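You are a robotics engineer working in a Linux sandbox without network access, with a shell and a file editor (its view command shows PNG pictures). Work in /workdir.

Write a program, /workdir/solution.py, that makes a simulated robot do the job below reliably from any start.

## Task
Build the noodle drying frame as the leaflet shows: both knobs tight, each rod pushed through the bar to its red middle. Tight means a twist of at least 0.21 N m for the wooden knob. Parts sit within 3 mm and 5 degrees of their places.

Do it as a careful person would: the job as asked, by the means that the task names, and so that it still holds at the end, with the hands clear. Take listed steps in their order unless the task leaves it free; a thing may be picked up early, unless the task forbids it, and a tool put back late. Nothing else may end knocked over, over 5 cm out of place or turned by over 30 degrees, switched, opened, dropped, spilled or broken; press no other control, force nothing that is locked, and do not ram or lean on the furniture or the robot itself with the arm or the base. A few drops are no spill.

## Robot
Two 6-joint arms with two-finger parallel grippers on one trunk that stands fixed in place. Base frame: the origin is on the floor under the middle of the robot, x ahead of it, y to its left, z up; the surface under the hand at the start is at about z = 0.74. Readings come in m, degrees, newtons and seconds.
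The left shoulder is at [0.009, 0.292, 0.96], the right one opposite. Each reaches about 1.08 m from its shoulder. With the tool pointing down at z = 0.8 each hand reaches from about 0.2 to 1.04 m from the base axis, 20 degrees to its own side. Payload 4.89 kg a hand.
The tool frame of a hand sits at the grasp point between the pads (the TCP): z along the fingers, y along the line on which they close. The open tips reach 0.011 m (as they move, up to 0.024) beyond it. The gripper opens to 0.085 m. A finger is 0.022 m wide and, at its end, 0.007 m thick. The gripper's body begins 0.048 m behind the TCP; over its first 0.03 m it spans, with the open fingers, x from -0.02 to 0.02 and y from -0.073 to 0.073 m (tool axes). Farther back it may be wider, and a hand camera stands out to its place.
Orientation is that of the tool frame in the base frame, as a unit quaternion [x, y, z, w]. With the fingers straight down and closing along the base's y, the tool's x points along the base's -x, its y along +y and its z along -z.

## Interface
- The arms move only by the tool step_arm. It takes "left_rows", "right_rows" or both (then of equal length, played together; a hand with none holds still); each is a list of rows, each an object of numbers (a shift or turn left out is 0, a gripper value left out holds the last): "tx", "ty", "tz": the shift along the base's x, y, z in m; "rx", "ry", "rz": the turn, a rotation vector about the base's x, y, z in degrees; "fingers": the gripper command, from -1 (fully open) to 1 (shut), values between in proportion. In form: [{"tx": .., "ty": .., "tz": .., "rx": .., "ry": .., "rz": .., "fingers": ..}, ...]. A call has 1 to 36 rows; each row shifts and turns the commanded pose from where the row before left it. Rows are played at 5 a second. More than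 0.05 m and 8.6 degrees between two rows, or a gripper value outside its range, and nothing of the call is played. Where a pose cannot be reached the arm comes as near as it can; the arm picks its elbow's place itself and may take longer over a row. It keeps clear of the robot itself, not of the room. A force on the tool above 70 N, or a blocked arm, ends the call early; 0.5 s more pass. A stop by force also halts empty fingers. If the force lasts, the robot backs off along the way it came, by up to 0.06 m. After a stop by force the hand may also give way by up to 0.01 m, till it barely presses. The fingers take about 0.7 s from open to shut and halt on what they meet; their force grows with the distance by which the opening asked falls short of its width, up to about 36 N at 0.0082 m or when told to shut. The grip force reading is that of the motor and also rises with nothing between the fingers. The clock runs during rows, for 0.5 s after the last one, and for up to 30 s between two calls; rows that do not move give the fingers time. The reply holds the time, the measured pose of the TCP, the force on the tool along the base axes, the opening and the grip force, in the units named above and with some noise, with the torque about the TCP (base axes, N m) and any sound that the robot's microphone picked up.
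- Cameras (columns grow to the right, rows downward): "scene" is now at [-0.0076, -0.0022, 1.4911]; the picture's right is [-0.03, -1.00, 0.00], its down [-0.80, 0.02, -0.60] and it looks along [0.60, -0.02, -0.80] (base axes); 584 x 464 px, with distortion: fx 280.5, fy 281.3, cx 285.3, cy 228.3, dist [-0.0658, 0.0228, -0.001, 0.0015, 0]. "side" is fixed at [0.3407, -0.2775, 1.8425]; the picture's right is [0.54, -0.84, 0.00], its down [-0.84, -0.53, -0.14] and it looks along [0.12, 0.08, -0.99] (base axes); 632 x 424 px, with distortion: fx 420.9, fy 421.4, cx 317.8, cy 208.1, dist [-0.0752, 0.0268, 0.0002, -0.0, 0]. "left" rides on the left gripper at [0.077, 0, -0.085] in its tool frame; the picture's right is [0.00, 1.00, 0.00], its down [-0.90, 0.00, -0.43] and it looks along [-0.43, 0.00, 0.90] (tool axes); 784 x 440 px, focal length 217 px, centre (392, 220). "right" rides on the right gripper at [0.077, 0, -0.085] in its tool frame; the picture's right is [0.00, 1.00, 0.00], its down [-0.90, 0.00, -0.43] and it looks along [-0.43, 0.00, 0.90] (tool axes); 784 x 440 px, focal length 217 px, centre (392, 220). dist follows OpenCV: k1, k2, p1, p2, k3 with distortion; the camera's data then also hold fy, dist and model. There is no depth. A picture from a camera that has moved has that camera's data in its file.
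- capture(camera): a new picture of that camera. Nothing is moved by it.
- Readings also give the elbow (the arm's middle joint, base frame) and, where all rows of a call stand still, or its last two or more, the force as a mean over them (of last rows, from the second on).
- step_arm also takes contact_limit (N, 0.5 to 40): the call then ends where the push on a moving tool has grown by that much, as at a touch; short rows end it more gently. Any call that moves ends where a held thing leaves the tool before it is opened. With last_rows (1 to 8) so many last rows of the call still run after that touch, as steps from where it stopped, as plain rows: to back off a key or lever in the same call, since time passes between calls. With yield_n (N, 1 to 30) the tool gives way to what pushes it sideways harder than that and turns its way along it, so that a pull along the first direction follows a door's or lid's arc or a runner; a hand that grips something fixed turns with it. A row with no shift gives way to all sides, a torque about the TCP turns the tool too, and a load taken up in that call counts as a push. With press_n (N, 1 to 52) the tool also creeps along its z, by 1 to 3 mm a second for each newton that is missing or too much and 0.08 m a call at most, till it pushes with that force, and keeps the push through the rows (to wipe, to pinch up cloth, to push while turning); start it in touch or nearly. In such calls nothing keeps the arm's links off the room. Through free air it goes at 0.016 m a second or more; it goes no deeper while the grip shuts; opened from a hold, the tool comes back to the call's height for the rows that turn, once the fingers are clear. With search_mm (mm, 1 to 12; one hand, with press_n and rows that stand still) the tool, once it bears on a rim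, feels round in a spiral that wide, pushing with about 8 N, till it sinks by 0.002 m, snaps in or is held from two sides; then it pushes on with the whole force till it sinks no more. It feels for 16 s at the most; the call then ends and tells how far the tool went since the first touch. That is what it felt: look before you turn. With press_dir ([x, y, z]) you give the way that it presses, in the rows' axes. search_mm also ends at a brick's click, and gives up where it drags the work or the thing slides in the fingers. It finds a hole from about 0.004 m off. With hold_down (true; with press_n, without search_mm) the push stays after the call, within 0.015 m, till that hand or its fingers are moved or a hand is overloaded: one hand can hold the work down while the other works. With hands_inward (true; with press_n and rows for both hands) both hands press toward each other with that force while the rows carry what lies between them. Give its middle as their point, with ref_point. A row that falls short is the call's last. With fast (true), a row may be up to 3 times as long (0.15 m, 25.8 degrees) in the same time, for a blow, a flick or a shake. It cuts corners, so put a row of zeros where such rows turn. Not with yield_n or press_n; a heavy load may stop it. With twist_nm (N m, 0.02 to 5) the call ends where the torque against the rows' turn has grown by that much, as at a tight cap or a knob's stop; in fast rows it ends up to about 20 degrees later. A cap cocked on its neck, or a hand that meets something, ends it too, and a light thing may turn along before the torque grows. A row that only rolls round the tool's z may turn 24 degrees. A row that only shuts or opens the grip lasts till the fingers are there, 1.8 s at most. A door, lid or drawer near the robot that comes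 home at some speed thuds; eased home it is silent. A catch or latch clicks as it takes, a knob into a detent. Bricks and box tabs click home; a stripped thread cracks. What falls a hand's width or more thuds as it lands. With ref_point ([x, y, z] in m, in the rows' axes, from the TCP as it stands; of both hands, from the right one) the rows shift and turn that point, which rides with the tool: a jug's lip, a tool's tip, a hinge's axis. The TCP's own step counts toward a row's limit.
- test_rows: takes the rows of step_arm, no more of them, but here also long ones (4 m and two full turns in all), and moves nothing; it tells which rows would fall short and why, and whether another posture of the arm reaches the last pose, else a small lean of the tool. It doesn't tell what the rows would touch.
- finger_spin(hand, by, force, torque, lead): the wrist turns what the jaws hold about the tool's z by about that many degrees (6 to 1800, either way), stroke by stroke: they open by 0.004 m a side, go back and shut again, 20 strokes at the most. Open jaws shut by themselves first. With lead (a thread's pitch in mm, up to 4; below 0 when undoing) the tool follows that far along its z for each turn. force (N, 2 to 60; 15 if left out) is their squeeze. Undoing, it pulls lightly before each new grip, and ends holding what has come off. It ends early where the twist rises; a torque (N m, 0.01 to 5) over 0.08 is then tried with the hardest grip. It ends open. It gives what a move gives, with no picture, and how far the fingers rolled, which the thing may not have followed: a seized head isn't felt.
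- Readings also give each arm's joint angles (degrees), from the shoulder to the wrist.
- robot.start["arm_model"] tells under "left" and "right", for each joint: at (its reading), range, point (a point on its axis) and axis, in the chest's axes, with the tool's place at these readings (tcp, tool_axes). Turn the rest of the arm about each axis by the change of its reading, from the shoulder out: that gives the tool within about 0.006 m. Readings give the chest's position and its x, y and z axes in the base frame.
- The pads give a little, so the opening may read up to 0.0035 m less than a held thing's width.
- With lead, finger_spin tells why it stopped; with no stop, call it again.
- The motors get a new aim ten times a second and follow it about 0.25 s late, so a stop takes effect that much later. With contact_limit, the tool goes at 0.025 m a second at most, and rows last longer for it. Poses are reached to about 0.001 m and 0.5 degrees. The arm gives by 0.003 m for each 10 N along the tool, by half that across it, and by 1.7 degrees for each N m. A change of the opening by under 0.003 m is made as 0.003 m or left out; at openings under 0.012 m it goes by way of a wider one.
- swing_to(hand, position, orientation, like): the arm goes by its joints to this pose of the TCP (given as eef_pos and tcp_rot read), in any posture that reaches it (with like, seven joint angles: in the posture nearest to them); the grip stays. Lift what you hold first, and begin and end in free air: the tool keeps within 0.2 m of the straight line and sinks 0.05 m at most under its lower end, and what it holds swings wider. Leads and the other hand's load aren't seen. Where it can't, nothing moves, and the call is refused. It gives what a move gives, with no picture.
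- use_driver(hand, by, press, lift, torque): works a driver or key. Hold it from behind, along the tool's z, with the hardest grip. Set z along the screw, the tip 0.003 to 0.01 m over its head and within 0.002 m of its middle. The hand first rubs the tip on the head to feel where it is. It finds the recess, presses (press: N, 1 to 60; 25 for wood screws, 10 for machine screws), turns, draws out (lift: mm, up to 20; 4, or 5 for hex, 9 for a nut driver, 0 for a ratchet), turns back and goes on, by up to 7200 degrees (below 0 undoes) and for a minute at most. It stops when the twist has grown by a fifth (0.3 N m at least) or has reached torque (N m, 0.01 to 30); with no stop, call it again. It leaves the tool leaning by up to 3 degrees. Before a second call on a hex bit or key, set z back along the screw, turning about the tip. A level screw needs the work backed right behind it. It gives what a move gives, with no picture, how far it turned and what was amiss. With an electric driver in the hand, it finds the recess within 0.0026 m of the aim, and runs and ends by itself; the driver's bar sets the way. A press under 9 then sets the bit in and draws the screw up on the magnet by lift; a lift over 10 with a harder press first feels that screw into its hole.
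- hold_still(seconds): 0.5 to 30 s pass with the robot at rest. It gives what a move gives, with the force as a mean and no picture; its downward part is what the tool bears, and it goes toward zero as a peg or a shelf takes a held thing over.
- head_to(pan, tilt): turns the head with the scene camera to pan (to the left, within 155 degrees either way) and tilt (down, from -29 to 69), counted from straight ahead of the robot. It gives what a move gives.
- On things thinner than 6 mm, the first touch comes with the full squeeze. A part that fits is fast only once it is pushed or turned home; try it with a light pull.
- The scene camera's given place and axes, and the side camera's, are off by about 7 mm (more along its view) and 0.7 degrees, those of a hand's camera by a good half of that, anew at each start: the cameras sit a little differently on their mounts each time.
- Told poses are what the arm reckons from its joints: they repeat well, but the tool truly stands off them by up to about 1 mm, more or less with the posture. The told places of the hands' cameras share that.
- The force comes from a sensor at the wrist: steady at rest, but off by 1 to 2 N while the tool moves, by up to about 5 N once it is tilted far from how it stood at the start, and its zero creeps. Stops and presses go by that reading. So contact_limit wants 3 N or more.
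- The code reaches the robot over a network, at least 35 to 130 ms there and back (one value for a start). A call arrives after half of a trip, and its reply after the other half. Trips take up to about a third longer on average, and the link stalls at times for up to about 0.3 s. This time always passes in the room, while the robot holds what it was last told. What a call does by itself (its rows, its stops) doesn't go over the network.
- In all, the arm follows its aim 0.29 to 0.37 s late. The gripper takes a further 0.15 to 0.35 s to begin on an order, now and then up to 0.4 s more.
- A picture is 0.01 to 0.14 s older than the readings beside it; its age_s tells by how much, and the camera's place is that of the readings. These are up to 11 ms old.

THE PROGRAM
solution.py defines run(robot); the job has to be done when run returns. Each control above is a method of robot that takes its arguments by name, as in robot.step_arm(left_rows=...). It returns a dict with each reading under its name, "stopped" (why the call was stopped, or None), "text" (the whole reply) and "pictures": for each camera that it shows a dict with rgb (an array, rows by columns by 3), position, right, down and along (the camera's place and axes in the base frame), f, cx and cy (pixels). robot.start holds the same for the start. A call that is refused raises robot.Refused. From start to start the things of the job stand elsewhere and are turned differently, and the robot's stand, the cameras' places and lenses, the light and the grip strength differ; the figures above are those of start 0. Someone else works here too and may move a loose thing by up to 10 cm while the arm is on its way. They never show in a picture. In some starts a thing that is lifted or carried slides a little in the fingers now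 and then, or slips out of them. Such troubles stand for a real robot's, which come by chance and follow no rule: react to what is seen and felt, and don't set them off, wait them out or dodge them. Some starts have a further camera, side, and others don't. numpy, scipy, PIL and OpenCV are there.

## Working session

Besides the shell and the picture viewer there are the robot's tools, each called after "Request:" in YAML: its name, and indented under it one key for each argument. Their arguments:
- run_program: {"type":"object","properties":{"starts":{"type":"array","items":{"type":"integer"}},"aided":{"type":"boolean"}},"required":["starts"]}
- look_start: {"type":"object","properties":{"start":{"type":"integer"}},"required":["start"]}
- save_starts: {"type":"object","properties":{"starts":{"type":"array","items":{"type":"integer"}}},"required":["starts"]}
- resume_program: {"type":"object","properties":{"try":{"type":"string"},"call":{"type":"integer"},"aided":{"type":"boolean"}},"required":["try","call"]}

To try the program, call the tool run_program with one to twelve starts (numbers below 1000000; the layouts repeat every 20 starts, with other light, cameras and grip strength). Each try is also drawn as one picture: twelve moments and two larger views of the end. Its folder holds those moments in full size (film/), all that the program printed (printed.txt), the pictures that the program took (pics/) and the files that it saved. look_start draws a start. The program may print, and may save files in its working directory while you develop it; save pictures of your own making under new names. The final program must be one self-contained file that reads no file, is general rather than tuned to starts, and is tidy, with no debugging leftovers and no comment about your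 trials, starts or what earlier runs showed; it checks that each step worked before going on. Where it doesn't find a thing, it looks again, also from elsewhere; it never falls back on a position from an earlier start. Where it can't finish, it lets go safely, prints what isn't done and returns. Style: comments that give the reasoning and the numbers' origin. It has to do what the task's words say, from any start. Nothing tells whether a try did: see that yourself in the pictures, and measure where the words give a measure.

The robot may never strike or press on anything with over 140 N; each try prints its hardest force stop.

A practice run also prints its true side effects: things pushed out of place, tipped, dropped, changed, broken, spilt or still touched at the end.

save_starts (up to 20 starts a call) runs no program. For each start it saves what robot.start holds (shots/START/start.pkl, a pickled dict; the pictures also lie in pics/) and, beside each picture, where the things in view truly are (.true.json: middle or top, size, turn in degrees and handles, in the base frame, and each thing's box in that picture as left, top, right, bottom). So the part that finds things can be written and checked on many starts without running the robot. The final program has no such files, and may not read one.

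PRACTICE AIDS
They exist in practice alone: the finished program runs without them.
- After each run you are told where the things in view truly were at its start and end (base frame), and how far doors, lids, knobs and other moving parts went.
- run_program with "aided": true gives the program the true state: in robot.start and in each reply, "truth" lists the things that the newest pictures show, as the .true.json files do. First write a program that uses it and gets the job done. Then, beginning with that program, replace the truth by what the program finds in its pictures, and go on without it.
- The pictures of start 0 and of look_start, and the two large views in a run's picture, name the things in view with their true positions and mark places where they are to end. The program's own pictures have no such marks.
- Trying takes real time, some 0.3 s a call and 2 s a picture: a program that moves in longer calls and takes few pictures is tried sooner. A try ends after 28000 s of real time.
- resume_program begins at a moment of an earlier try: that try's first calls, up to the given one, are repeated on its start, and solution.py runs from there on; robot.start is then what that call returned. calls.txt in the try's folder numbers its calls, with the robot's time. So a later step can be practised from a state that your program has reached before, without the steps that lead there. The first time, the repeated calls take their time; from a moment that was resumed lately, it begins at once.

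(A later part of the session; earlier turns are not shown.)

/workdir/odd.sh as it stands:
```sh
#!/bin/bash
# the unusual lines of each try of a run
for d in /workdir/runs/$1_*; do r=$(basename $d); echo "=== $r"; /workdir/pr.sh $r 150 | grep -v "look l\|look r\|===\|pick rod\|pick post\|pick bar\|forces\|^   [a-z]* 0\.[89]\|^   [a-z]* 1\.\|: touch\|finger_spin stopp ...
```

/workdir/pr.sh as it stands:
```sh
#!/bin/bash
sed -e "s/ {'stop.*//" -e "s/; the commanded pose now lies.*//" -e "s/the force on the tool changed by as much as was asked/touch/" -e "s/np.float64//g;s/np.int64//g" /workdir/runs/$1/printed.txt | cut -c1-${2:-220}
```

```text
truly, at the end (base frame, m): frame post middle [0.455, 0.19, 0.884], turned -92.0 degrees; frame post middle [0.455, -0.09, 0.884], turned -92.0 degrees; holed bar middle [0.455, 0.05, 0.984], turned 90.0 degrees; drying rod middle [0.455, 0.15, 0.983], turned -90.0 degrees; drying rod middle [0.455, 0.11, 0.983], turned -90.0 degrees; drying rod middle [0.454, 0.07, 0.983], turned -90.0 degrees; drying rod middle [0.455, 0.03, 0.983], turned -90.0 degrees; drying rod middle [0.455, -0.01, 0.983], turned -90.0 degrees; drying rod middle [0.455, -0.05, 0.983], turned -90.0 degrees; wooden knob middle [0.455, -0.09, 1.013], turned 152.0 degrees; wooden knob middle [0.455, 0.19, 1.013], turned 149.0 degrees
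lt 90/90.0 misfit -44.4 337.9 0.4 moved 0.2 0.4
    #350 look lr rod(held) m0.98 n188 err [0.1 0.3 0.3] tilt 90/90.0 misfit 157.0 0.4 0.1 moved 0.6 0.0
    #353 look lr rod(held) m0.95 n184 err [-0.3  0.4 -0.1] tilt 90/90.0 misfit 133.4 0.3 0.1 moved 0.5 0.0
      forces [0.  0.6 0.4 0.6 0.1 3.1]
    #366 look lr rod(held) m0.99 n137 err [-0.1 -0.3 -0.2] tilt 90/90.4 misfit 0.6 0.4 0.5 moved 0.4 0.1
    #370 look lr rod m0.96 n161 err [-0.1 -0.3  0.6] tilt 90/90.1 misfit 0.2 1.0 0.2 moved 1.2 0.4
#372 t=1042 cpu=76 === rod at -100 mm
  #372 pick rod right w10+24 hold [-17.   0.  53.] pick z[ 0.17 -0.   -0.99] place z[ 0.18 -0.   -0.98] at [ 0.455 -0.05   0.984]
    #374 look r rod m0.98 n104 err [-0.7  0.2 -0.2] tilt 90/89.7  moved 0.9 0.3
    #380 look r rod(held) m0.99 n93 err [-0.7  0.3 -0.8] tilt 90/90.0 misfit -44.7 332.9 0.1 moved 0.5 0.3
    #382 look lr rod(held) m0.98 n187 err [0.1 0.4 0.1] tilt 90/90.1 misfit 157.0 0.1 0.1 moved 0.6 0.1
    #385 look lr rod(held) m0.99 n187 err [ 0.1  0.5 -0.2] tilt 90/90.1 misfit 133.0 0.5 0.1 moved 0.3 0.1
      forces [0.  0.2 0.5 0.5 0.5 0.6]
    #398 look lr rod(held) m0.99 n134 err [-0.6  0.1  0.5] tilt 90/90.0 misfit -0.3 0.5 0.3 moved 0.2 0.2
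    #402 look lr rod m0.94 n161 err [-0.6 -0.2  0.6] tilt 90/89.9 misfit -0.2 1.0 0.3 moved 1.0 0.0
#404 t=1094 --- take stock
    #410 base m0.84 n336 err [0.5 0.7 0. ] tilt 0/0.1
    #410 look lr post m0.98 n167 err [0.4 0.8 0. ] tilt 0/0.1 misfit 0.2 0.3 0.3 moved 0.1 0.1
    #410 look lr post m0.99 n164 err [1.3 0.7 0.4] tilt 0/0.1 misfit 0.1 0.2 0.4 moved 0.2 0.0
    #410 look lr bar m0.89 n455 err [ 0.6  0.2 -0.1] tilt 0/89.8 misfit -0.3 0.6 0.5 moved 0.2 0.0
    #410 look lr knob m0.91 n138 err [0.2 0.3 0.5] tilt 0/0.1 misfit -0.1 0.4 0.0 moved 0.2 0.0
    #410 look lr knob m0.93 n156 err [1.  0.3 1. ] tilt 0/0.1 misfit 0.1 0.5 0.0 moved 0.3 0.0
    #410 look lr rod m0.83 n123 err [1.4 0.2 0.9] tilt 90/89.8 misfit -0.5 1.1 0.5 moved 0.4 0.4
    #410 look lr rod m0.84 n152 err [0.7 0.2 0.6] tilt 90/90.1 misfit 0.1 1.3 0.5 moved 0.3 0.1
    #410 look lr rod m0.83 n174 err [1.2 0.3 0.5] tilt 90/90.0 misfit 0.5 1.4 0.5 moved 0.3 0.1
    #410 look lr rod m0.89 n173 err [0.3 0.  0.5] tilt 90/90.1 misfit 0.3 1.5 0.6 moved 0.3 0.0
    #410 look lr rod m0.92 n156 err [0.6 0.1 0.4] tilt 90/90.1 misfit -0.1 1.5 0.7 moved 0.3 0.0
    #410 look lr rod m0.88 n141 err [1.1 0.1 0.2] tilt 90/89.9 misfit -0.7 1.6 0.6 moved 0.3 0.1
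the frame is built
end 414 1120.7 82.773691636

start 136: the program ran to its end; ended at 1112 s after 400 calls; force stops 0; side effects: none; picture: runs/011_start136/film.png
truly, at the start (base frame, m): frame post middle [0.539, 0.51, 0.766], turned -90.0 degrees; frame post middle [0.539, 0.435, 0.766], turned -90.0 degrees; holed bar middle [0.665, 0.143, 0.768], turned -90.0 degrees; drying rod middle [0.55, -0.068, 0.771], turned -90.0 degrees; drying rod middle [0.55, -0.103, 0.771], turned -90.0 degrees; drying rod middle [0.55, -0.138, 0.771], turned -90.0 degrees; drying rod middle [0.55, -0.173, 0.771], turned -90.0 degrees; drying rod middle [0.55, -0.208, 0.771], turned -90.0 degrees; drying rod middle [0.55, -0.243, 0.771], turned -90.0 degrees; wooden knob middle [0.395, 0.312, 0.769], turned 81.0 degrees; wooden knob middle [0.656, 0.359, 0.769], turned 61.0 degrees; noodle drying frame leaflet middle [0.873, -0.134, 0.873], turned -102.0 degrees; frame base middle [0.505, 0.15, 0.767], turned -90.0 degrees; noodle frame board middle [0.55, 0.15, 0.755], turned -90.0 degrees
truly, at the end (base frame, m): frame post middle [0.505, 0.29, 0.884], turned -92.0 degrees; frame post middle [0.505, 0.01, 0.884], turned -92.0 degrees; holed bar middle [0.505, 0.15, 0.984], turned -90.0 degrees; drying rod middle [0.506, 0.25, 0.983], turned 90.0 degrees; drying rod middle [0.505, 0.21, 0.983], turned -90.0 degrees; drying rod middle [0.506, 0.17, 0.983], turned -90.0 degrees; drying rod middle [0.505, 0.13, 0.983], turned -90.0 degrees; drying rod middle [0.505, 0.09, 0.983], turned -90.0 degrees; drying rod middle [0.505, 0.05, 0.983], turned -90.0 degrees; wooden knob middle [0.505, 0.01, 1.013], turned 14.0 degrees; wooden knob middle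 [0.505, 0.29, 1.013], turned -1.0 degrees
.2 0.2 moved 0.1 0.0
    #336 look lr rod(held) m0.95 n185 err [-0.3 -0.5 -0.9] tilt 90/90.2 misfit 133.0 0.1 0.2 moved 0.4 0.0
      forces [0.  0.2 0.7 0.8 1.8 2.9]
    #349 look lr rod(held) m0.97 n119 err [-0.4  0.1 -0.4] tilt 90/89.8 misfit 0.4 1.1 0.8 moved 0.3 0.3
    #353 look lr rod m0.98 n157 err [ 0.4 -0.4  0.1] tilt 90/90.0 misfit 0.3 1.5 0.6 moved 0.8 0.4
#355 t=1032 cpu=89 === rod at -100 mm
  #355 pick rod right w10+24 hold [-15.   0.  58.] pick z[ 0.5  -0.   -0.86] place z[ 0.51 -0.   -0.86] at [0.506 0.05  0.983]
    #357 look r rod m1.00 n104 err [-0.6  0.3 -1.1] tilt 90/89.9  moved 0.4 0.3
    #363 look r rod(held) m0.96 n76 err [-0.  -0.2 -0.7] tilt 90/90.0 misfit -44.2 332.2 0.2 moved 0.6 0.2
    #365 look lr rod(held) m0.94 n181 err [-0.2 -0.6 -0.8] tilt 90/90.2 misfit 157.8 0.7 0.1 moved 1.1 0.2
    #368 look lr rod(held) m0.96 n176 err [-0.3  0.4  0.1] tilt 90/90.1 misfit 132.9 1.1 0.1 moved 0.2 0.0
    #371 look lr rod(held) m0.95 n182 err [-0.5  0.3  0.1] tilt 90/90.1 misfit 133.0 0.9 0.2 moved 0.5 0.0
      forces [0.  1.1 0.9 0.8 1.  1.1]
    #384 look lr rod(held) m0.99 n120 err [-0.4  0.3  0. ] tilt 90/89.9 misfit -0.2 0.6 0.6 moved 0.1 0.2
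    #388 look lr rod m0.98 n155 err [-0.3 -0.6  0.1] tilt 90/90.0 misfit -0.2 1.4 0.4 moved 1.0 0.2
#390 t=1086 --- take stock
    #396 base m0.79 n320 err [ 1.1  0.1 -0.3] tilt 0/0.1
    #396 look lr post m0.99 n161 err [ 0.7  0.4 -0.5] tilt 0/0.1 misfit -0.0 0.4 0.5 moved 0.1 0.0
    #396 look lr post m0.96 n164 err [ 2.   0.1 -0. ] tilt 0/0.1 misfit 0.1 0.2 0.6 moved 0.1 0.1
    #396 look lr bar m0.92 n427 err [ 1.  -0.1 -0.2] tilt 0/90.1 misfit 0.1 0.6 0.5 moved 0.2 0.1
    #396 look lr knob m0.91 n143 err [ 0.4 -0.   0.3] tilt 0/0.1 misfit 0.3 0.2 0.1 moved 0.1 0.0
    #396 look lr knob m0.98 n74 err [ 1.4 -0.2  0.6] tilt 0/0.2 misfit 0.2 0.6 0.1 moved 0.3 0.0
    #396 look lr rod m0.89 n146 err [0.8 0.1 0.6] tilt 90/90.0 misfit -0.4 1.6 0.7 moved 0.2 0.0
    #396 look lr rod m0.94 n156 err [1.4 0.1 0.5] tilt 90/90.0 misfit -0.1 1.7 0.7 moved 0.2 0.0
    #396 look lr rod m0.85 n153 err [0.8 0.  0.4] tilt 90/90.0 misfit -0.7 1.7 0.6 moved 0.2 0.0
    #396 look lr rod m0.89 n174 err [ 0.9 -0.3  0.2] tilt 90/90.0 misfit -0.0 1.8 0.6 moved 0.1 0.0
    #396 look lr rod m0.90 n172 err [ 0.7 -0.2  0.3] tilt 90/90.0 misfit 0.1 1.6 0.6 moved 0.2 0.0
    #396 look lr rod m0.87 n110 err [ 1.4 -0.3  0.3] tilt 90/90.2 misfit -0.8 1.2 0.4 moved 0.1 0.0
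the frame is built
end 400 1112.4 96.479265918

start 137: the program ran to its end; ended at 1131 s after 423 calls; force stops 0; side effects: none; picture: runs/011_start137/film.png
truly, at the start (base frame, m): frame post middle [0.539, 0.41, 0.766], turned -90.0 degrees; frame post middle [0.539, 0.335, 0.766], turned -90.0 degrees; holed bar middle [0.666, 0.033, 0.768], turned 88.0 degrees; drying rod middle [0.55, -0.168, 0.771], turned -90.0 degrees; drying rod middle [0.55, -0.203, 0.771], turned -90.0 degrees; drying rod middle [0.55, -0.238, 0.771], turned -90.0 degrees; drying rod middle [0.55, -0.273, 0.771], turned -90.0 degrees; drying rod middle [0.55, -0.308, 0.771], turned -90.0 degrees; drying rod middle [0.55, -0.343, 0.771], turned -90.0 degrees; wooden knob middle [0.8, 0.099, 0.755], turned -83.0 degrees; wooden knob middle [0.646, 0.27, 0.769], turned 16.0 degrees; frame base middle [0.505, 0.05, 0.767], turned -90.0 degrees; noodle frame board middle [0.55, 0.05, 0.755], turned -90.0 degrees; noodle drying frame leaflet middle [0.857, -0.192, 0.873], turned -86.0 degrees
truly, at the end (base frame, m): frame post middle [0.504, 0.19, 0.884], turned -92.0 degrees; frame post middle [0.505, -0.09, 0.884], turned -91.0 degrees; holed bar middle [0.505, 0.05, 0.984], turned 90.0 degrees; drying rod middle [0.504, 0.15, 0.983], turned -90.0 degrees; drying rod middle [0.504, 0.11, 0.983], turned -90.0 degrees; drying rod middle [0.505, 0.07, 0.983], turned -90.0 degrees; drying rod middle [0.505, 0.03, 0.983], turned -90.0 degrees; drying rod middle [0.505, -0.01, 0.983], turned -90.0 degrees; drying rod middle [0.505, -0.05, 0.983], turned -90.0 degrees; wooden knob middle [0.504, 0.19, 1.013], turned 166.0 degrees; wooden knob middle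 [0.505, -0.09, 1.013], turned -76.0 degrees
ed 0.3 0.2
    #359 look lr rod(held) m0.98 n182 err [-0.6 -0.  -0.3] tilt 90/89.7 misfit 158.1 2.2 0.2 moved 0.7 0.1
    #362 look lr rod(held) m0.99 n182 err [ 0.3 -0.5 -0. ] tilt 90/89.7 misfit 133.3 0.6 0.3 moved 0.1 0.0
      forces [0.  0.4 0.2 0.4 0.8 2.9]
    #375 look lr rod(held) m0.99 n132 err [ 0.5  0.6 -1. ] tilt 91/89.2 misfit 0.3 0.9 0.7 moved 0.3 0.4
    #379 look lr rod m0.99 n159 err [-0.5  0.5 -0.1] tilt 90/90.0 misfit 0.3 1.5 0.5 moved 0.1 0.8
#381 t=1053 cpu=80 === rod at -100 mm
  #381 pick rod right w10+24 hold [-16.   0.  56.] pick z[ 0.34  0.   -0.94] place z[ 0.35  0.   -0.94] at [ 0.505 -0.05   0.983]
    #383 look r rod m1.00 n104 err [-0.   0.1 -0.8] tilt 90/89.9  moved 0.4 0.1
    #389 look r rod(held) m0.98 n88 err [ 0.3 -0.  -0.1] tilt 90/90.0 misfit -44.5 333.2 0.2 moved 0.3 0.4
    #391 look lr rod(held) m0.98 n180 err [ 0.1  0.4 -0. ] tilt 90/90.1 misfit 158.6 0.8 0.3 moved 0.6 0.1
    #394 look lr rod(held) m0.97 n177 err [-0.4  0.2 -0. ] tilt 90/90.2 misfit 133.1 0.7 0.2 moved 0.1 0.1
      forces [0.  0.6 0.7 0.8 1.6 0.4]
    #407 look lr rod(held) m0.97 n128 err [-0.3  0.3 -0.7] tilt 91/90.7 misfit 0.2 0.5 0.4 moved 0.2 0.5
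    #411 look lr rod m0.98 n157 err [-0.3  0.4  0.1] tilt 90/90.0 misfit 0.3 0.8 0.2 moved 0.3 0.7
#413 t=1105 --- take stock
    #419 base m0.89 n332 err [-0.9  0.3 -0.5] tilt 0/0.0
    #419 look lr post m1.00 n164 err [ 0.1  0.4 -0.4] tilt 0/0.1 misfit 0.1 0.2 0.4 moved 0.1 0.1
    #419 look lr post m0.98 n160 err [-0.1  0.4 -0.3] tilt 0/0.1 misfit 0.1 0.3 0.5 moved 0.1 0.0
    #419 look lr bar m0.92 n439 err [-0.7  0.8 -0.5] tilt 0/90.0 misfit -0.1 0.4 0.4 moved 0.3 0.2
    #419 look lr knob m0.90 n139 err [-0.1  0.3  0.3] tilt 0/0.0 misfit 0.2 0.3 0.0 moved 0.1 0.0
    #419 look lr knob m0.97 n98 err [-0.4  0.4  0. ] tilt 0/0.1 misfit -0.1 0.5 0.1 moved 0.1 0.0
    #419 look lr rod m0.89 n164 err [ 0.   0.8 -0.1] tilt 90/90.0 misfit -0.1 1.2 0.4 moved 0.2 0.1
    #419 look lr rod m0.90 n154 err [-0.   0.6 -0.1] tilt 90/90.1 misfit 0.1 1.3 0.4 moved 0.2 0.0
    #419 look lr rod m0.88 n170 err [-0.5  0.7 -0.1] tilt 90/89.9 misfit -0.2 1.4 0.5 moved 0.2 0.0
    #419 look lr rod m0.88 n173 err [-0.5  0.5  0.1] tilt 90/90.1 misfit -0.1 1.3 0.5 moved 0.1 0.1
    #419 look lr rod m0.85 n157 err [-0.8  0.5  0.1] tilt 90/90.1 misfit 0.3 1.2 0.4 moved 0.2 0.0
    #419 look lr rod m0.84 n132 err [-0.2  0.5  0.1] tilt 90/89.9 misfit -0.1 1.3 0.4 moved 0.2 0.0
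the frame is built
end 423 1131.2 86.806071549

start 138: the program ran to its end; ended at 1186 s after 456 calls; force stops 0; side effects: none; picture: runs/011_start138/film.png
truly, at the start (base frame, m): frame post middle [0.539, 0.41, 0.766], turned -90.0 degrees; frame post middle [0.539, 0.335, 0.766], turned -90.0 degrees; holed bar middle [0.633, 0.065, 0.768], turned 100.0 degrees; drying rod middle [0.55, -0.168, 0.771], turned -90.0 degrees; drying rod middle [0.55, -0.203, 0.771], turned -90.0 degrees; drying rod middle [0.55, -0.238, 0.771], turned -90.0 degrees; drying rod middle [0.55, -0.273, 0.771], turned -90.0 degrees; drying rod middle [0.55, -0.308, 0.771], turned -90.0 degrees; drying rod middle [0.55, -0.343, 0.771], turned -90.0 degrees; wooden knob middle [0.517, 0.26, 0.769], turned 111.0 degrees; wooden knob middle [0.448, 0.268, 0.769], turned 75.0 degrees; noodle drying frame leaflet middle [0.845, -0.157, 0.873], turned -93.0 degrees; frame base middle [0.505, 0.05, 0.767], turned -90.0 degrees; noodle frame board middle [0.55, 0.05, 0.755], turned -90.0 degrees
truly, at the end (base frame, m): frame post middle [0.505, 0.19, 0.884], turned -92.0 degrees; frame post middle [0.505, -0.09, 0.884], turned -91.0 degrees; holed bar middle [0.505, 0.05, 0.984], turned 90.0 degrees; drying rod middle [0.506, 0.15, 0.983], turned -90.0 degrees; drying rod middle [0.505, 0.11, 0.983], turned -90.0 degrees; drying rod middle [0.504, 0.07, 0.983], turned -90.0 degrees; drying rod middle [0.505, 0.03, 0.983], turned -90.0 degrees; drying rod middle [0.504, -0.01, 0.983], turned -90.0 degrees; drying rod middle [0.504, -0.05, 0.983], turned -90.0 degrees; wooden knob middle [0.505, -0.09, 1.013], turned 36.0 degrees; wooden knob middle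 [0.505, 0.19, 1.013], turned 28.0 degrees
fit 132.9 0.5 0.2 moved 0.4 0.0
      #405 step_arm stopped: stopped in row 11 (right hand): the force on the tool changed by as much as was asked; the commanded pose now lies on the row's line, as far along as the tool got 
      forces [0.  0.3 0.5 0.6 1.9 1.6]
    #408 look lr rod(held) m0.95 n134 err [ 0.2 -0.3  0.3] tilt 91/88.9 misfit 0.5 1.6 0.8 moved 0.2 0.9
    #412 look lr rod m0.99 n159 err [ 0.3 -0.2  0.8] tilt 90/90.0 misfit 0.4 1.3 0.5 moved 0.5 1.2
#414 t=1110 cpu=88 === rod at -100 mm
  #414 pick rod right w10+24 hold [-16.   0.  56.] pick z[ 0.34  0.   -0.94] place z[ 0.35  0.   -0.94] at [ 0.505 -0.05   0.984]
    #416 look r rod m1.00 n104 err [ 0.4 -0.5  0.2] tilt 90/90.1  moved 0.4 0.1
    #422 look r rod(held) m0.95 n94 err [-0.3 -0.3  0.5] tilt 90/89.9 misfit -44.4 333.6 0.3 moved 0.4 0.3
    #424 look lr rod(held) m0.96 n185 err [-0.3 -0.1  0.3] tilt 90/90.3 misfit 157.9 0.5 0.1 moved 0.6 0.1
    #427 look lr rod(held) m0.97 n183 err [-0.1  0.3  0.6] tilt 90/90.2 misfit 132.8 0.4 0.2 moved 0.2 0.1
      forces [0.  0.4 0.4 0.4 0.5 0.4]
    #440 look lr rod(held) m0.98 n133 err [-0.  -0.3  0.1] tilt 90/90.5 misfit 0.8 0.4 0.2 moved 0.4 0.2
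    #444 look lr rod m0.99 n157 err [-0.1 -0.   0.7] tilt 90/90.0 misfit 1.0 2.3 0.9 moved 0.5 0.6
#446 t=1160 --- take stock
    #452 base m0.83 n342 err [-0.4 -0.7  0.5] tilt 0/0.1
    #452 look lr post m0.95 n168 err [ 0.1 -0.3  0.6] tilt 0/0.1 misfit 0.0 0.5 0.8 moved 0.1 0.1
    #452 look lr post m0.99 n162 err [-0.2 -0.6  0.4] tilt 0/0.2 misfit -0.1 0.3 0.7 moved 0.1 0.0
    #452 look lr bar m0.91 n418 err [-0.2 -0.2 -0.2] tilt 0/90.2 misfit -0.7 1.1 0.6 moved 0.1 0.0
    #452 look lr knob m0.92 n125 err [-0.2 -0.2  1.1] tilt 0/0.2 misfit 0.0 0.1 0.1 moved 0.0 0.1
    #452 look lr knob m0.98 n72 err [-1.  -0.6  0.9] tilt 0/0.2 misfit -0.0 1.0 0.1 moved 0.1 0.0
    #452 look lr rod m0.84 n142 err [-0.4  0.1  0.6] tilt 90/90.0 misfit -1.4 1.7 0.6 moved 0.2 0.1
    #452 look lr rod m0.88 n156 err [-0.3 -0.2  0.6] tilt 90/89.9 misfit -0.3 1.7 0.7 moved 0.2 0.0
    #452 look lr rod m0.86 n174 err [ 0.1 -0.3  0.7] tilt 90/90.0 misfit 0.5 1.4 0.6 moved 0.2 0.0
    #452 look lr rod m0.85 n154 err [ 0.5 -0.5  0.6] tilt 90/89.9 misfit -0.6 1.5 0.7 moved 0.2 0.0
    #452 look lr rod m0.82 n170 err [ 0.2 -0.6  0.9] tilt 90/90.0 misfit 0.9 1.0 0.6 moved 0.2 0.0
    #452 look lr rod m0.83 n128 err [-0.1 -0.4  0.7] tilt 90/90.1 misfit 1.4 1.0 0.6 moved 0.3 0.1
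the frame is built
end 456 1186.1 94.734434844
```

```bash
cd /workdir; ./odd.sh 011 | grep -v "seek knob True m0.[89]\|the torque asked\|pick knob.*hold \[ *-\?0\. *-\?0\. 21\|the frame is built\|^end\|^   rod 0.7" | cut -c1-150
```

```text
=== 011_start120
      #33 step_arm stopped: stopped in row 5 (right hand): the held thing left the tool; the commanded pose is now the measured one {'heard': 'thud'}
the post has slipped out of the fingers
#33 t=96 --- take stock
    #44 seek post True m0.91 n341 err [ 0.8 -1.8  0.8] tilt 90/90.0
the post is not where it was
#47 t=130 --- take stock
    gone [('post', (0.28), (324))]
    gone [('post', (0.27), (324))]
    #58 seek post True m0.91 n324 err [ 0.7 -1.5  1. ] tilt 90/90.0
    #144 seek knob True m0.77 n149 err [ 0.6 -1.2  0.7] tilt 0/0.0
#422 t=1090 --- take stock
=== 011_start124
the post cannot be fitted as it was held
#39 t=100 --- take stock
  #134 pick knob left w31+24 hold [ 1.  3. 21.] pick z[-0.04 -0.17 -0.98] place z[-0.17 -0.02 -0.99] at [ 0.504 -0.089  1.014]
#403 t=1062 --- take stock
=== 011_start126
   knob 0.41 543 
    #27 seek knob False m0.56 n179 
    #29 seek knob False m0.37 n192 
    #31 seek knob False m0.51 n84 
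    #33 seek knob True m0.79 n76 err [ 2.2 -0.7  2.9] tilt 5/49.9
    gone [('knob', (0.29), (82))]
    #92 seek knob False m0.65 n146 
    #94 seek knob False m0.59 n224 
    #96 seek knob False m0.70 n131 
    #100 seek knob True m0.77 n126 err [-1.1  5.7  1.3] tilt 5/72.9
      #324 step_arm stopped: stopped in row 17 (right hand): the held thing left the tool; the commanded pose is now the measured one {'heard': 'thud,
the rod has slipped out of the fingers
#324 t=959 --- take stock
    #338 seek rod True m0.95 n179 err [ 1.2 -0.7 -0.9] tilt 98/98.3
#444 t=1171 --- take stock
=== 011_start129
    #27 seek rod True m0.72 n107 err [-0.3  2.1  1.3] tilt 90/89.1
    #31 seek rod True m0.92 n106 err [-1.7  7.   2. ] tilt 90/89.4
    #35 seek rod True m0.86 n98 err [ 10.  -66.5 -27.2] tilt 90/89.6
    gone [('rod', (0.3), (135)), ('rod', (0.26), (57))]
    #64 seek rod True m0.99 n208 err [-0.3 -0.5  0.1] tilt 90/90.0
    #68 seek rod True m0.94 n212 err [-0.3 -0.5  0. ] tilt 90/89.8
    gone [('rod', (0.1), (67))]
    gone [('rod', (0.1), (67))]
    gone [('rod', (0.13), (67))]
    gone [('rod', (0.12), (67))]
    #128 seek rod True m0.94 n191 err [ 0.2 -0.9 -0.4] tilt 90/90.0
  #132 pick knob right w31+24 hold [ 5.  3. 20.] pick z[-0.3  -0.17 -0.94] place z[ 0.32 -0.13 -0.94] at [ 0.505 -0.09   1.013]
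  #172 pick knob left w31+24 hold [ 0.  3. 21.] pick z[-0.   -0.17 -0.98] place z[-0.14 -0.1  -0.99] at [0.505 0.189 1.013]
      #285 step_arm stopped: stopped in row 6 (right hand): the held thing left the tool; the commanded pose is now the measured one 
the rod has slipped out of the fingers
#285 t=894 --- take stock
    #299 seek rod True m0.99 n211 err [-0.7 -0.3  0.5] tilt 90/89.8
#442 t=1158 --- take stock
=== 011_start130
    gone [('post', (0.28), (89))]
  #104 pick knob left w31+24 hold [ 0.  3. 21.] pick z[-0.   -0.17 -0.98] place z[-0.17  0.02 -0.99] at [ 0.455 -0.14   1.014]
      #192 step_arm stopped: stopped in row 5 (right hand): the held thing left the tool; the commanded pose is now the measured one 
the rod has slipped out of the fingers
#192 t=732 --- take stock
    #206 seek rod True m0.84 n213 err [ 0.4  0.3 -0.5] tilt 88/88.5
#423 t=1094 --- take stock
=== 011_start132
    gone [('post', (0.26), (86))]
#377 t=1035 --- take stock
=== 011_start133
   knob 0.54 510 
#395 t=1040 --- take stock
=== 011_start134
   post 0.46 927 
    #27 seek post True m0.90 n349 err [ 1.1 -0.  -0.4] tilt 90/90.1
  #140 pick knob left w31+24 hold [ 0.  3. 21.] pick z[-0.   -0.17 -0.98] place z[-0.15 -0.09 -0.99] at [0.456 0.189 1.014]
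#373 t=1121 --- take stock
=== 011_start135
   knob 0.63 443 
    #27 seek rod False m0.40 n145 
    #29 seek rod False m0.43 n195 
    #31 seek rod False m0.51 n94 
    #33 seek rod False m0.50 n102 
    #35 seek rod False m0.42 n109 
    #37 seek rod False m0.42 n213 
    #39 seek rod False m0.44 n212 
    #44 seek rod True m0.89 n212 err [-1.1  0.9  0.3] tilt 90/89.8
    #49 seek knob True m0.70 n108 err [1.9 5.4 3.1] tilt 8/65.3
    gone [('knob', (0.25), (103))]
    #102 seek knob False m0.70 n145 
  #135 pick knob left w31+24 hold [ 0.  5. 20.] pick z[-0.   -0.34 -0.94] place z[-0.34 -0.05 -0.94] at [ 0.454 -0.089  1.014]
#404 t=1094 --- take stock
=== 011_start136
   knob 0.62 570 
no clear way for the left arm
#103 t=230 --- take stock
  #150 pick knob left w31+24 hold [ 0.  3. 19.] pick z[-0.   -0.17 -0.98] place z[-0.14 -0.1  -0.99] at [0.506 0.29  1.014]
#390 t=1086 --- take stock
=== 011_start137
   knob 0.60 693 
   knob 0.56 691 
    #31 seek knob False m0.59 n227 
    #33 seek knob False m0.68 n142 
    #35 seek knob False m0.63 n78 
    #37 seek knob True m0.79 n69 err [ 3.5  2.4 -1.8] tilt 70/90.2
  #121 pick knob left w31+24 hold [ 0.  5. 20.] pick z[-0.   -0.34 -0.94] place z[-0.33 -0.1  -0.94] at [ 0.505 -0.09   1.012]
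  #161 pick knob left w31+24 hold [-14.   0.   8.] pick z[ 0.16  0.05 -0.99] place z[-0.87 -0.   -0.5 ] at [0.549 0.371 0.769]
#413 t=1105 --- take stock
=== 011_start138
   leaflet 0.70 120 
the bar does not go home
#123 t=236 --- take stock
  #166 pick knob left w31+24 hold [ 1.  5. 20.] pick z[-0.09 -0.33 -0.94] place z[-0.34 -0.05 -0.94] at [ 0.504 -0.089  1.013]
  #202 pick knob left w31+24 hold [ 1.  3. 21.] pick z[-0.04 -0.17 -0.98] place z[-0.13 -0.11 -0.99] at [0.504 0.19  1.014]
      #230 finger_spin stopped: it turns too hard, or the strokes slip, at about 0.26 N m {'fingers rolled': 700.0, 'strokes': 7}
the knob at +140 mm is not tight yet
#232 t=768 --- take stock
#446 t=1160 --- take stock
```

```bash
cd /workdir; ls; wc -l src/*; cat build.py; cat tmp/dev_job.py; ./odd.sh 011 | head -150
```

```text
build.py
col.py
dev.py
fuzz.py
fuzzk.py
kin0.py
lib0.py
m2.py
mock.py
odd.sh
ortho0.py
pics
pr.sh
runs
shots
solution.py
src
start0
sub.py
tmp
tools.py
  314 src/a_geometry.py
  153 src/b_body.py
  367 src/c_vision.py
  244 src/d_motion.py
  237 src/e_scene.py
  240 src/f_plan.py
  426 src/g_job.py
 1981 total
import sys,glob
s=''.join(open(f).read() for f in sorted(glob.glob('/workdir/src/*.py')))
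for extra in sys.argv[1:]: s+='\n\n'+open(extra).read()
open('/workdir/solution.py','w').write(s); print(len(s.splitlines()),'lines')
# ---- development wrapper: records calls, compares with the truth, makes checkpoints
import pickle, time, os, json, copy, traceback
np.set_printoptions(precision=4, suppress=True, linewidth=170)
NAMES={'frame post':'post','holed bar':'bar','drying rod':'rod','wooden knob':'knob','frame base':'base','noodle frame board':'board','noodle drying frame leaflet':'leaflet'}
class Recorder:
    def __init__(s,robot,n=0):
        s.robot=robot; s.start=robot.start; s.Refused=robot.Refused; s.n=n; s.t=robot.start['t']; s.truth=robot.start.get('truth')
        s.f=open('log.pkl','wb'); pickle.dump(('start',{},robot.start),s.f)
    def __getattr__(s,name):
        def f(**k):
            s.n+=1
            r=getattr(s.robot,name)(**k); s.t=r.get('t',s.t); s.truth=r.get('truth',s.truth)
            r2=dict(r); r2['n']=s.n
            if r.get('pictures'): r2['pictures']={c:dict(p,rgb=cv2.imencode('.png',np.ascontiguousarray(p['rgb']))[1]) for c,p in r['pictures'].items()}
            pickle.dump((name,k,r2),s.f); s.f.flush()
            extra={a:r[a] for a in r if a not in s.start and 'joints allow' not in a and a not in('stops so far','taken','pictures','truth','text','stopped') and 'mean force' not in a and 'stopped' not in a}
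            if r.get('stopped') or extra: print(f'      #{s.n} {name} stopped: {r.get("stopped")}', extra or '')
            return r
        return f
def dump_state(j):
    th=[dict(pose=t.pose,last=t.last,anchor=t.anchor,site=None if t.site is None else j.sites.index(t.site),hand=t.hand,gripped=t.gripped,in_hand=t.in_hand,missed=t.missed) for t in j.things]
    return dict(things=th,mounts={c:m.pose for c,m in j.mounts.items()},table_z=j.table_z,checked=[s.checked for s in j.sites],more=[(s.tight,s.entry) for s in j.sites],steadying=j.steadying,state={k:v for k,v in j.state.items() if k not in('pictures',)},n=j.robot.n)
def load_state(j,d):
    for t,x in zip(j.things,d['things']):
        for k,v in x.items(): setattr(t,k,v)
        t.site=None if x['site'] is None else j.sites[x['site']]
    for c,T in d['mounts'].items(): j.mounts[c].pose=T
    j.table_z=d['table_z']; j.steadying=d['steadying']; j.state.update(d['state'])
    for s,c in zip(j.sites,d['checked']): s.checked=c
    for s,c in zip(j.sites,d.get('more',[])): s.tight,s.entry=c
    j.furnish()
def true_err(j,t):
    c=[x for x in (j.robot.truth or []) if NAMES[x['name']]==t.kind]
    if not c or t.pose is None: return ''
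    x=min(c,key=lambda x:norm(np.array(x['centre'])-t.pose[:3,3]))
    return f"err {((t.pose[:3,3]-x['centre'])*1e3).round(1)} tilt {x['tilt']}/{angle(t.pose[:3,2],Z):.1f}"
class Dev(Job):
    resumed=None; site=None
    def survey(s):
        if s.resumed: load_state(s,s.resumed); return
        super().survey(); print('table',s.table_z)
        for t in s.things: print('  ',t.kind,'%.2f %d'%(t.match,t.shown),true_err(s,t))
    def work_on(s,site):
        s.site=site; pickle.dump(dump_state(s),open(f'cp_{s.robot.n}.pkl','wb'))
        print(f'#{s.robot.n} t={s.robot.t:.0f} cpu={time.process_time():.0f} === {site}',flush=True); return super().work_on(site)
    def pick(s,part,plan):
        t=part.pose@plan.hold; u=plan.target@plan.hold
        print(f'  #{s.robot.n} pick {part.kind} {plan.hand} w{plan.width*1e3:.0f}+{(plan.opening-plan.width)*1e3:.0f} hold {(plan.hold[:3,3]*1e3).round()} pick z{t[:3,2].round(2)} place z{u[:3,2].round(2)} at {plan.target[:3,3].round(3)}')
        return super().pick(part,plan)
    def look(s,hands,*focus):
        pickle.dump((dump_state(s),hands,[s.things.index(t) for t in focus]),open(f'look_{s.robot.n}.pkl','wb')); return super().look(hands,*focus)
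    def take_stock(s):
        pickle.dump(dump_state(s),open(f'cp_{s.robot.n}.pkl','wb')); print(f'#{s.robot.n} t={s.robot.t:.0f} --- take stock',flush=True); return super().take_stock()
    def compare(s,views,focus):
        n=s.robot.n-len(views); before=[t.pose for t in focus]; g=super().compare(views,focus)
        for t,b in zip(focus,before):
            m=''
            site=t.site or (s.site if t.hand and s.site and s.site.kind==t.kind else None)
            if site: m='misfit %.1f %.1f %.1f'%tuple(np.array(site.misfit(t.pose))*[1e3,1e3,1])
            d=change(b,t.pose); m+=f' moved {norm(d[:3])*1e3:.1f} {norm(d[3:]):.1f}'
            print(f'    #{n} look {"".join(v.camera[0] for v in views)} {t.kind}{"(held)" if t.hand else ""} m{t.match:.2f} n{t.shown} {true_err(s,t)} {m}')
        if not focus: print(f'    #{n} base m{s.base.match:.2f} n{s.base.shown} {true_err(s,s.base)}')
        if g: print('    gone',[(t.kind,round(t.match,2),t.shown) for t in g])
        return g
    def seek(s,t,views,*a):
        ok=super().seek(t,views,*a)
        if s.site: print(f'    #{s.robot.n} seek {t.kind} {ok} m{t.match:.2f} n{t.shown} {true_err(s,t)}')
        return ok
    def force(s,hand):
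        f=super().force(hand); s.forces=getattr(s,'forces',[])+[f[:3]]; return f
    def thread_rod(s,rod,site):
        s.forces=[]
        try: return super().thread_rod(rod,site)
        finally: print('      forces',np.round(norm(np.array(s.forces)-s.forces[0]),1) if s.forces else '')
def make_job(robot):
    if robot.start['t']>0:
        cfg=json.load(open('/workdir/tmp/resume.json')); folder='/workdir/runs/'+cfg['try']
        first=pickle.load(open(folder+'/first.pkl','rb')); cp=pickle.load(open(f"{folder}/cp_{cfg['call']}.pkl",'rb'))
        r=Recorder(robot,cp['n']); r.start=dict(first,**robot.start); j=Dev(r); j.resumed=cp
    else:
        first={k:v for k,v in robot.start.items() if k!='pictures'}; j=Dev(Recorder(robot))
    pickle.dump(first,open('first.pkl','wb')); return j
_run=run
def run(robot):
    global Job
    j=make_job(robot); Job=lambda robot:j; t0=time.time()
    _run(robot); print('end',j.robot.n,j.robot.t,time.process_time())
=== 011_start120
      #33 step_arm stopped: stopped in row 5 (right hand): the held thing left the tool; the commanded pose is now the measured one {'heard': 'thud'}
the post has slipped out of the fingers
#33 t=96 --- take stock
    #44 seek post True m0.91 n341 err [ 0.8 -1.8  0.8] tilt 90/90.0
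the post is not where it was
#47 t=130 --- take stock
    gone [('post', (0.28), (324))]
    gone [('post', (0.27), (324))]
    #58 seek post True m0.91 n324 err [ 0.7 -1.5  1. ] tilt 90/90.0
    #144 seek knob True m0.77 n149 err [ 0.6 -1.2  0.7] tilt 0/0.0
  #144 pick knob left w31+24 hold [ 0.  0. 21.] pick z[-0. -0. -1.] place z[ 0. -0. -1.] at [ 0.505 -0.191  1.014]
      #172 finger_spin stopped: the twist at the wrist rose to the torque asked for {'fingers rolled': 700.0, 'strokes': 7}
    #180 seek knob True m0.96 n149 err [ 0.8 -1.6  0.5] tilt 0/0.0
  #180 pick knob right w31+24 hold [ 0. -0. 21.] pick z[-0.  0. -1.] place z[ 0. -0. -1.] at [0.506 0.089 1.014]
      #210 finger_spin stopped: the twist at the wrist rose to the torque asked for {'fingers rolled': 422.0, 'strokes': 5}
#422 t=1090 --- take stock
the frame is built
end 432 1115.7 81.030173226
=== 011_start124
   rod 0.79 670 err [-0.7  0.3 -0.4] tilt 90/90.1
   rod 0.74 591 err [-0.9  0.4 -0.4] tilt 90/89.9
the post cannot be fitted as it was held
#39 t=100 --- take stock
    #134 seek knob True m0.98 n152 err [1.9 0.3 0.7] tilt 0/0.0
  #134 pick knob left w31+24 hold [ 1.  3. 21.] pick z[-0.04 -0.17 -0.98] place z[-0.17 -0.02 -0.99] at [ 0.504 -0.089  1.014]
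      #163 finger_spin stopped: the twist at the wrist rose to the torque asked for {'fingers rolled': 658.0, 'strokes': 6}
    #171 seek knob True m0.98 n147 err [2.1 0.7 0.5] tilt 0/0.0
  #171 pick knob left w31+24 hold [ 0.  0. 21.] pick z[-0. -0. -1.] place z[ 0.  0. -1.] at [0.506 0.19  1.014]
      #201 finger_spin stopped: the twist at the wrist rose to the torque asked for {'fingers rolled': 0.0, 'strokes': 2}
#403 t=1062 --- take stock
the frame is built
end 413 1089.2 78.792801287
=== 011_start126
   knob 0.41 543 
    #27 seek knob False m0.56 n179 
    #29 seek knob False m0.37 n192 
    #31 seek knob False m0.51 n84 
    #33 seek knob True m0.79 n76 err [ 2.2 -0.7  2.9] tilt 5/49.9
    gone [('knob', (0.29), (82))]
    #92 seek knob False m0.65 n146 
    #94 seek knob False m0.59 n224 
    #96 seek knob False m0.70 n131 
    #100 seek knob True m0.77 n126 err [-1.1  5.7  1.3] tilt 5/72.9
    #129 seek knob True m0.90 n154 err [-1.2  0.9  0.1] tilt 0/0.0
  #129 pick knob right w31+24 hold [ 0. -0. 21.] pick z[-0.  0. -1.] place z[ 0. -0. -1.] at [ 0.456 -0.19   1.013]
      #162 finger_spin stopped: the twist at the wrist rose to the torque asked for {'fingers rolled': 447.0, 'strokes': 5}
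    #170 seek knob True m0.95 n144 err [-0.9  1.   0. ] tilt 4/0.0
  #170 pick knob left w31+24 hold [ 0.  0. 21.] pick z[-0. -0. -1.] place z[ 0. -0. -1.] at [0.454 0.09  1.013]
      #203 finger_spin stopped: the twist at the wrist rose to the torque asked for {'fingers rolled': 642.0, 'strokes': 6}
      #324 step_arm stopped: stopped in row 17 (right hand): the held thing left the tool; the commanded pose is now the measured one {'heard': 'thud,
the rod has slipped out of the fingers
#324 t=959 --- take stock
    #338 seek rod True m0.95 n179 err [ 1.2 -0.7 -0.9] tilt 98/98.3
#444 t=1171 --- take stock
the frame is built
end 454 1197.5 89.187357242
=== 011_start129
    #27 seek rod True m0.72 n107 err [-0.3  2.1  1.3] tilt 90/89.1
    #31 seek rod True m0.92 n106 err [-1.7  7.   2. ] tilt 90/89.4
    #35 seek rod True m0.86 n98 err [ 10.  -66.5 -27.2] tilt 90/89.6
    gone [('rod', (0.3), (135)), ('rod', (0.26), (57))]
    #64 seek rod True m0.99 n208 err [-0.3 -0.5  0.1] tilt 90/90.0
    #68 seek rod True m0.94 n212 err [-0.3 -0.5  0. ] tilt 90/89.8
    gone [('rod', (0.1), (67))]
    gone [('rod', (0.1), (67))]
    gone [('rod', (0.13), (67))]
    gone [('rod', (0.12), (67))]
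    #128 seek rod True m0.94 n191 err [ 0.2 -0.9 -0.4] tilt 90/90.0
    #132 seek knob True m0.99 n136 err [ 0.1 -0.5  0.7] tilt 0/0.0
  #132 pick knob right w31+24 hold [ 5.  3. 20.] pick z[-0.3  -0.17 -0.94] place z[ 0.32 -0.13 -0.94] at [ 0.505 -0.09   1.013]
      #164 finger_spin stopped: the twist at the wrist rose to the torque asked for {'fingers rolled': 434.0, 'strokes': 5}
    #172 seek knob True m0.97 n151 err [ 0.6  0.8 -0. ] tilt 0/0.0
  #172 pick knob left w31+24 hold [ 0.  3. 21.] pick z[-0.   -0.17 -0.98] place z[-0.14 -0.1  -0.99] at [0.505 0.189 1.013]
      #201 finger_spin stopped: the twist at the wrist rose to the torque asked for {'fingers rolled': 656.0, 'strokes': 6}
      #285 step_arm stopped: stopped in row 6 (right hand): the held thing left the tool; the commanded pose is now the measured one 
the rod has slipped out of the fingers
#285 t=894 --- take stock
    #299 seek rod True m0.99 n211 err [-0.7 -0.3  0.5] tilt 90/89.8
#442 t=1158 --- take stock
the frame is built
end 452 1185.6 88.534601936
=== 011_start130
    gone [('post', (0.28), (89))]
    #104 seek knob True m0.82 n146 err [-1.4  0.   0.9] tilt 0/0.0
  #104 pick knob left w31+24 hold [ 0.  3. 21.] pick z[-0.   -0.17 -0.98] place z[-0.17  0.02 -0.99] at [ 0.455 -0.14   1.014]
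      #134 finger_spin stopped: the twist at the wrist rose to the torque asked for {'fingers rolled': 700.0, 'strokes': 7}
    #142 seek knob True m0.92 n148 err [-1.3 -0.2  0.6] tilt 0/0.0
  #142 pick knob left w31+24 hold [ 0.  0. 21.] pick z[-0. -0. -1.] place z[ 0.  0. -1.] at [0.453 0.14  1.014]
      #173 finger_spin stopped: the twist at the wrist rose to the torque asked for {'fingers rolled': 656.0, 'strokes': 6}
      #192 step_arm stopped: stopped in row 5 (right hand): the held thing left the tool; the commanded pose is now the measured one 
the rod has slipped out of the fingers
#192 t=732 --- take stock
    #206 seek rod True m0.84 n213 err [ 0.4  0.3 -0.5] tilt 88/88.5
#423 t=1094 --- take stock
the frame is built
end 433 1119.7 100.737263601
=== 011_start132
   rod 0.78 619 err [-0.2 -0.3  1.6] tilt 90/89.3
    gone [('post', (0.26), (86))]
    #105 seek knob True m0.93 n147 err [-0.1 -1.   1. ] tilt 0/0.0
  #105 pick knob left w31+24 hold [ 0.  0. 21.] pick z[-0. -0. -1.] place z[ 0.  0. -1.] at [ 0.405 -0.09   1.014]
      #134 finger_spin stopped: the twist at the wrist rose to the torque asked for {'fingers rolled': 700.0, 'strokes': 7}
    #142 seek knob True m0.94 n146 err [ 0.2 -1.2  0.9] tilt 0/0.0
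  #142 pick knob left w31+13 hold [ 0.  0. 21.] pick z[-0. -0. -1.] place z[ 0.  0. -1.] at [0.404 0.189 1.015]
      #170 finger_spin stopped: the twist at the wrist rose to the torque asked for {'fingers rolled': 644.0, 'strokes': 6}
#377 t=1035 --- take stock
the frame is built
end 387 1061.5 77.418318631
=== 011_start133
   knob 0.54 510 
    #27 seek knob True m0.95 n159 err [2.2 1.2 0.6] tilt 0/0.0
    #113 seek knob True m0.88 n150 err [2.  0.3 0.4] tilt 0/0.0
  #113 pick knob left w31+13 hold [ 0.  0. 21.] pick z[-0. -0. -1.] place z[ 0.  0. -1.] at [ 0.504 -0.19   1.013]
      #141 finger_spin stopped: the twist at the wrist rose to the torque asked for {'fingers rolled': 700.0, 'strokes': 7}
    #149 seek knob True m0.95 n144 err [1.7 0.6 0.1] tilt 0/0.0
  #149 pick knob left w31+24 hold [ 0.  0. 21.] pick z[-0. -0. -1.] place z[ 0.  0. -1.] at [0.506 0.09  1.014]
      #180 finger_spin stopped: the twist at the wrist rose to the torque asked for {'fingers rolled': 656.0, 'strokes': 6}
#395 t=1040 --- take stock
the frame is built
end 405 1065.6 76.975748774
=== 011_start134
   post 0.46 927 
    #27 seek post True m0.90 n349 err [ 1.1 -0.  -0.4] tilt 90/90.1
    #104 seek knob True m0.89 n148 err [ 1.1 -0.2  0.7] tilt 0/0.0
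  #104 pick knob left w31+7 hold [ 0.  0. 21.] pick z[-0. -0. -1.] place z[ 0.  0. -1.] at [ 0.455 -0.091  1.014]
      #132 finger_spin stopped: the twist at the wrist rose to the torque asked for {'fingers rolled': 700.0, 'strokes': 7}
    #140 seek knob True m0.94 n147 err [ 1.2 -0.7  0.3] tilt 0/0.0
  #140 pick knob left w31+24 hold [ 0.  3. 21.] pick z[-0.   -0.17 -0.98] place z[-0.15 -0.09 -0.99] at [0.456 0.189 1.014]
      #170 finger_spin stopped: the twist at the wrist rose to the torque asked for {'fingers rolled': 522.0, 'strokes': 8}
#373 t=1121 --- take stock
the frame is built
end 383 1147.6 76.852946119
=== 011_start135
   knob 0.63 443 
    #27 seek rod False m0.40 n145 
    #29 seek rod False m0.43 n195 
    #31 seek rod False m0.51 n94 
    #33 seek rod False m0.50 n102 
    #35 seek rod False m0.42 n109 
    #37 seek rod False m0.42 n213 
    #39 seek rod False m0.44 n212 
    #44 seek rod True m0.89 n212 err [-1.1  0.9  0.3] tilt 90/89.8
    #49 seek knob True m0.70 n108 err [1.9 5.4 3.1] tilt 8/65.3
    gone [('knob', (0.25), (103))]
    #102 seek knob False m0.70 n145 
    #104 seek knob True m0.94 n129 err [ 0.8  0.9 -1.3] tilt 8/0.0
    #135 seek knob True m0.93 n145 err [1.7 0.7 0.3] tilt 0/0.0
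  #135 pick knob left w31+24 hold [ 0.  5. 20.] pick z[-0.   -0.34 -0.94] place z[-0.34 -0.05 -0.94] at [ 0.454 -0.089  1.014]
      #164 finger_spin stopped: the twist at the wrist rose to the torque asked for {'fingers rolled': 644.0, 'strokes': 6}
```

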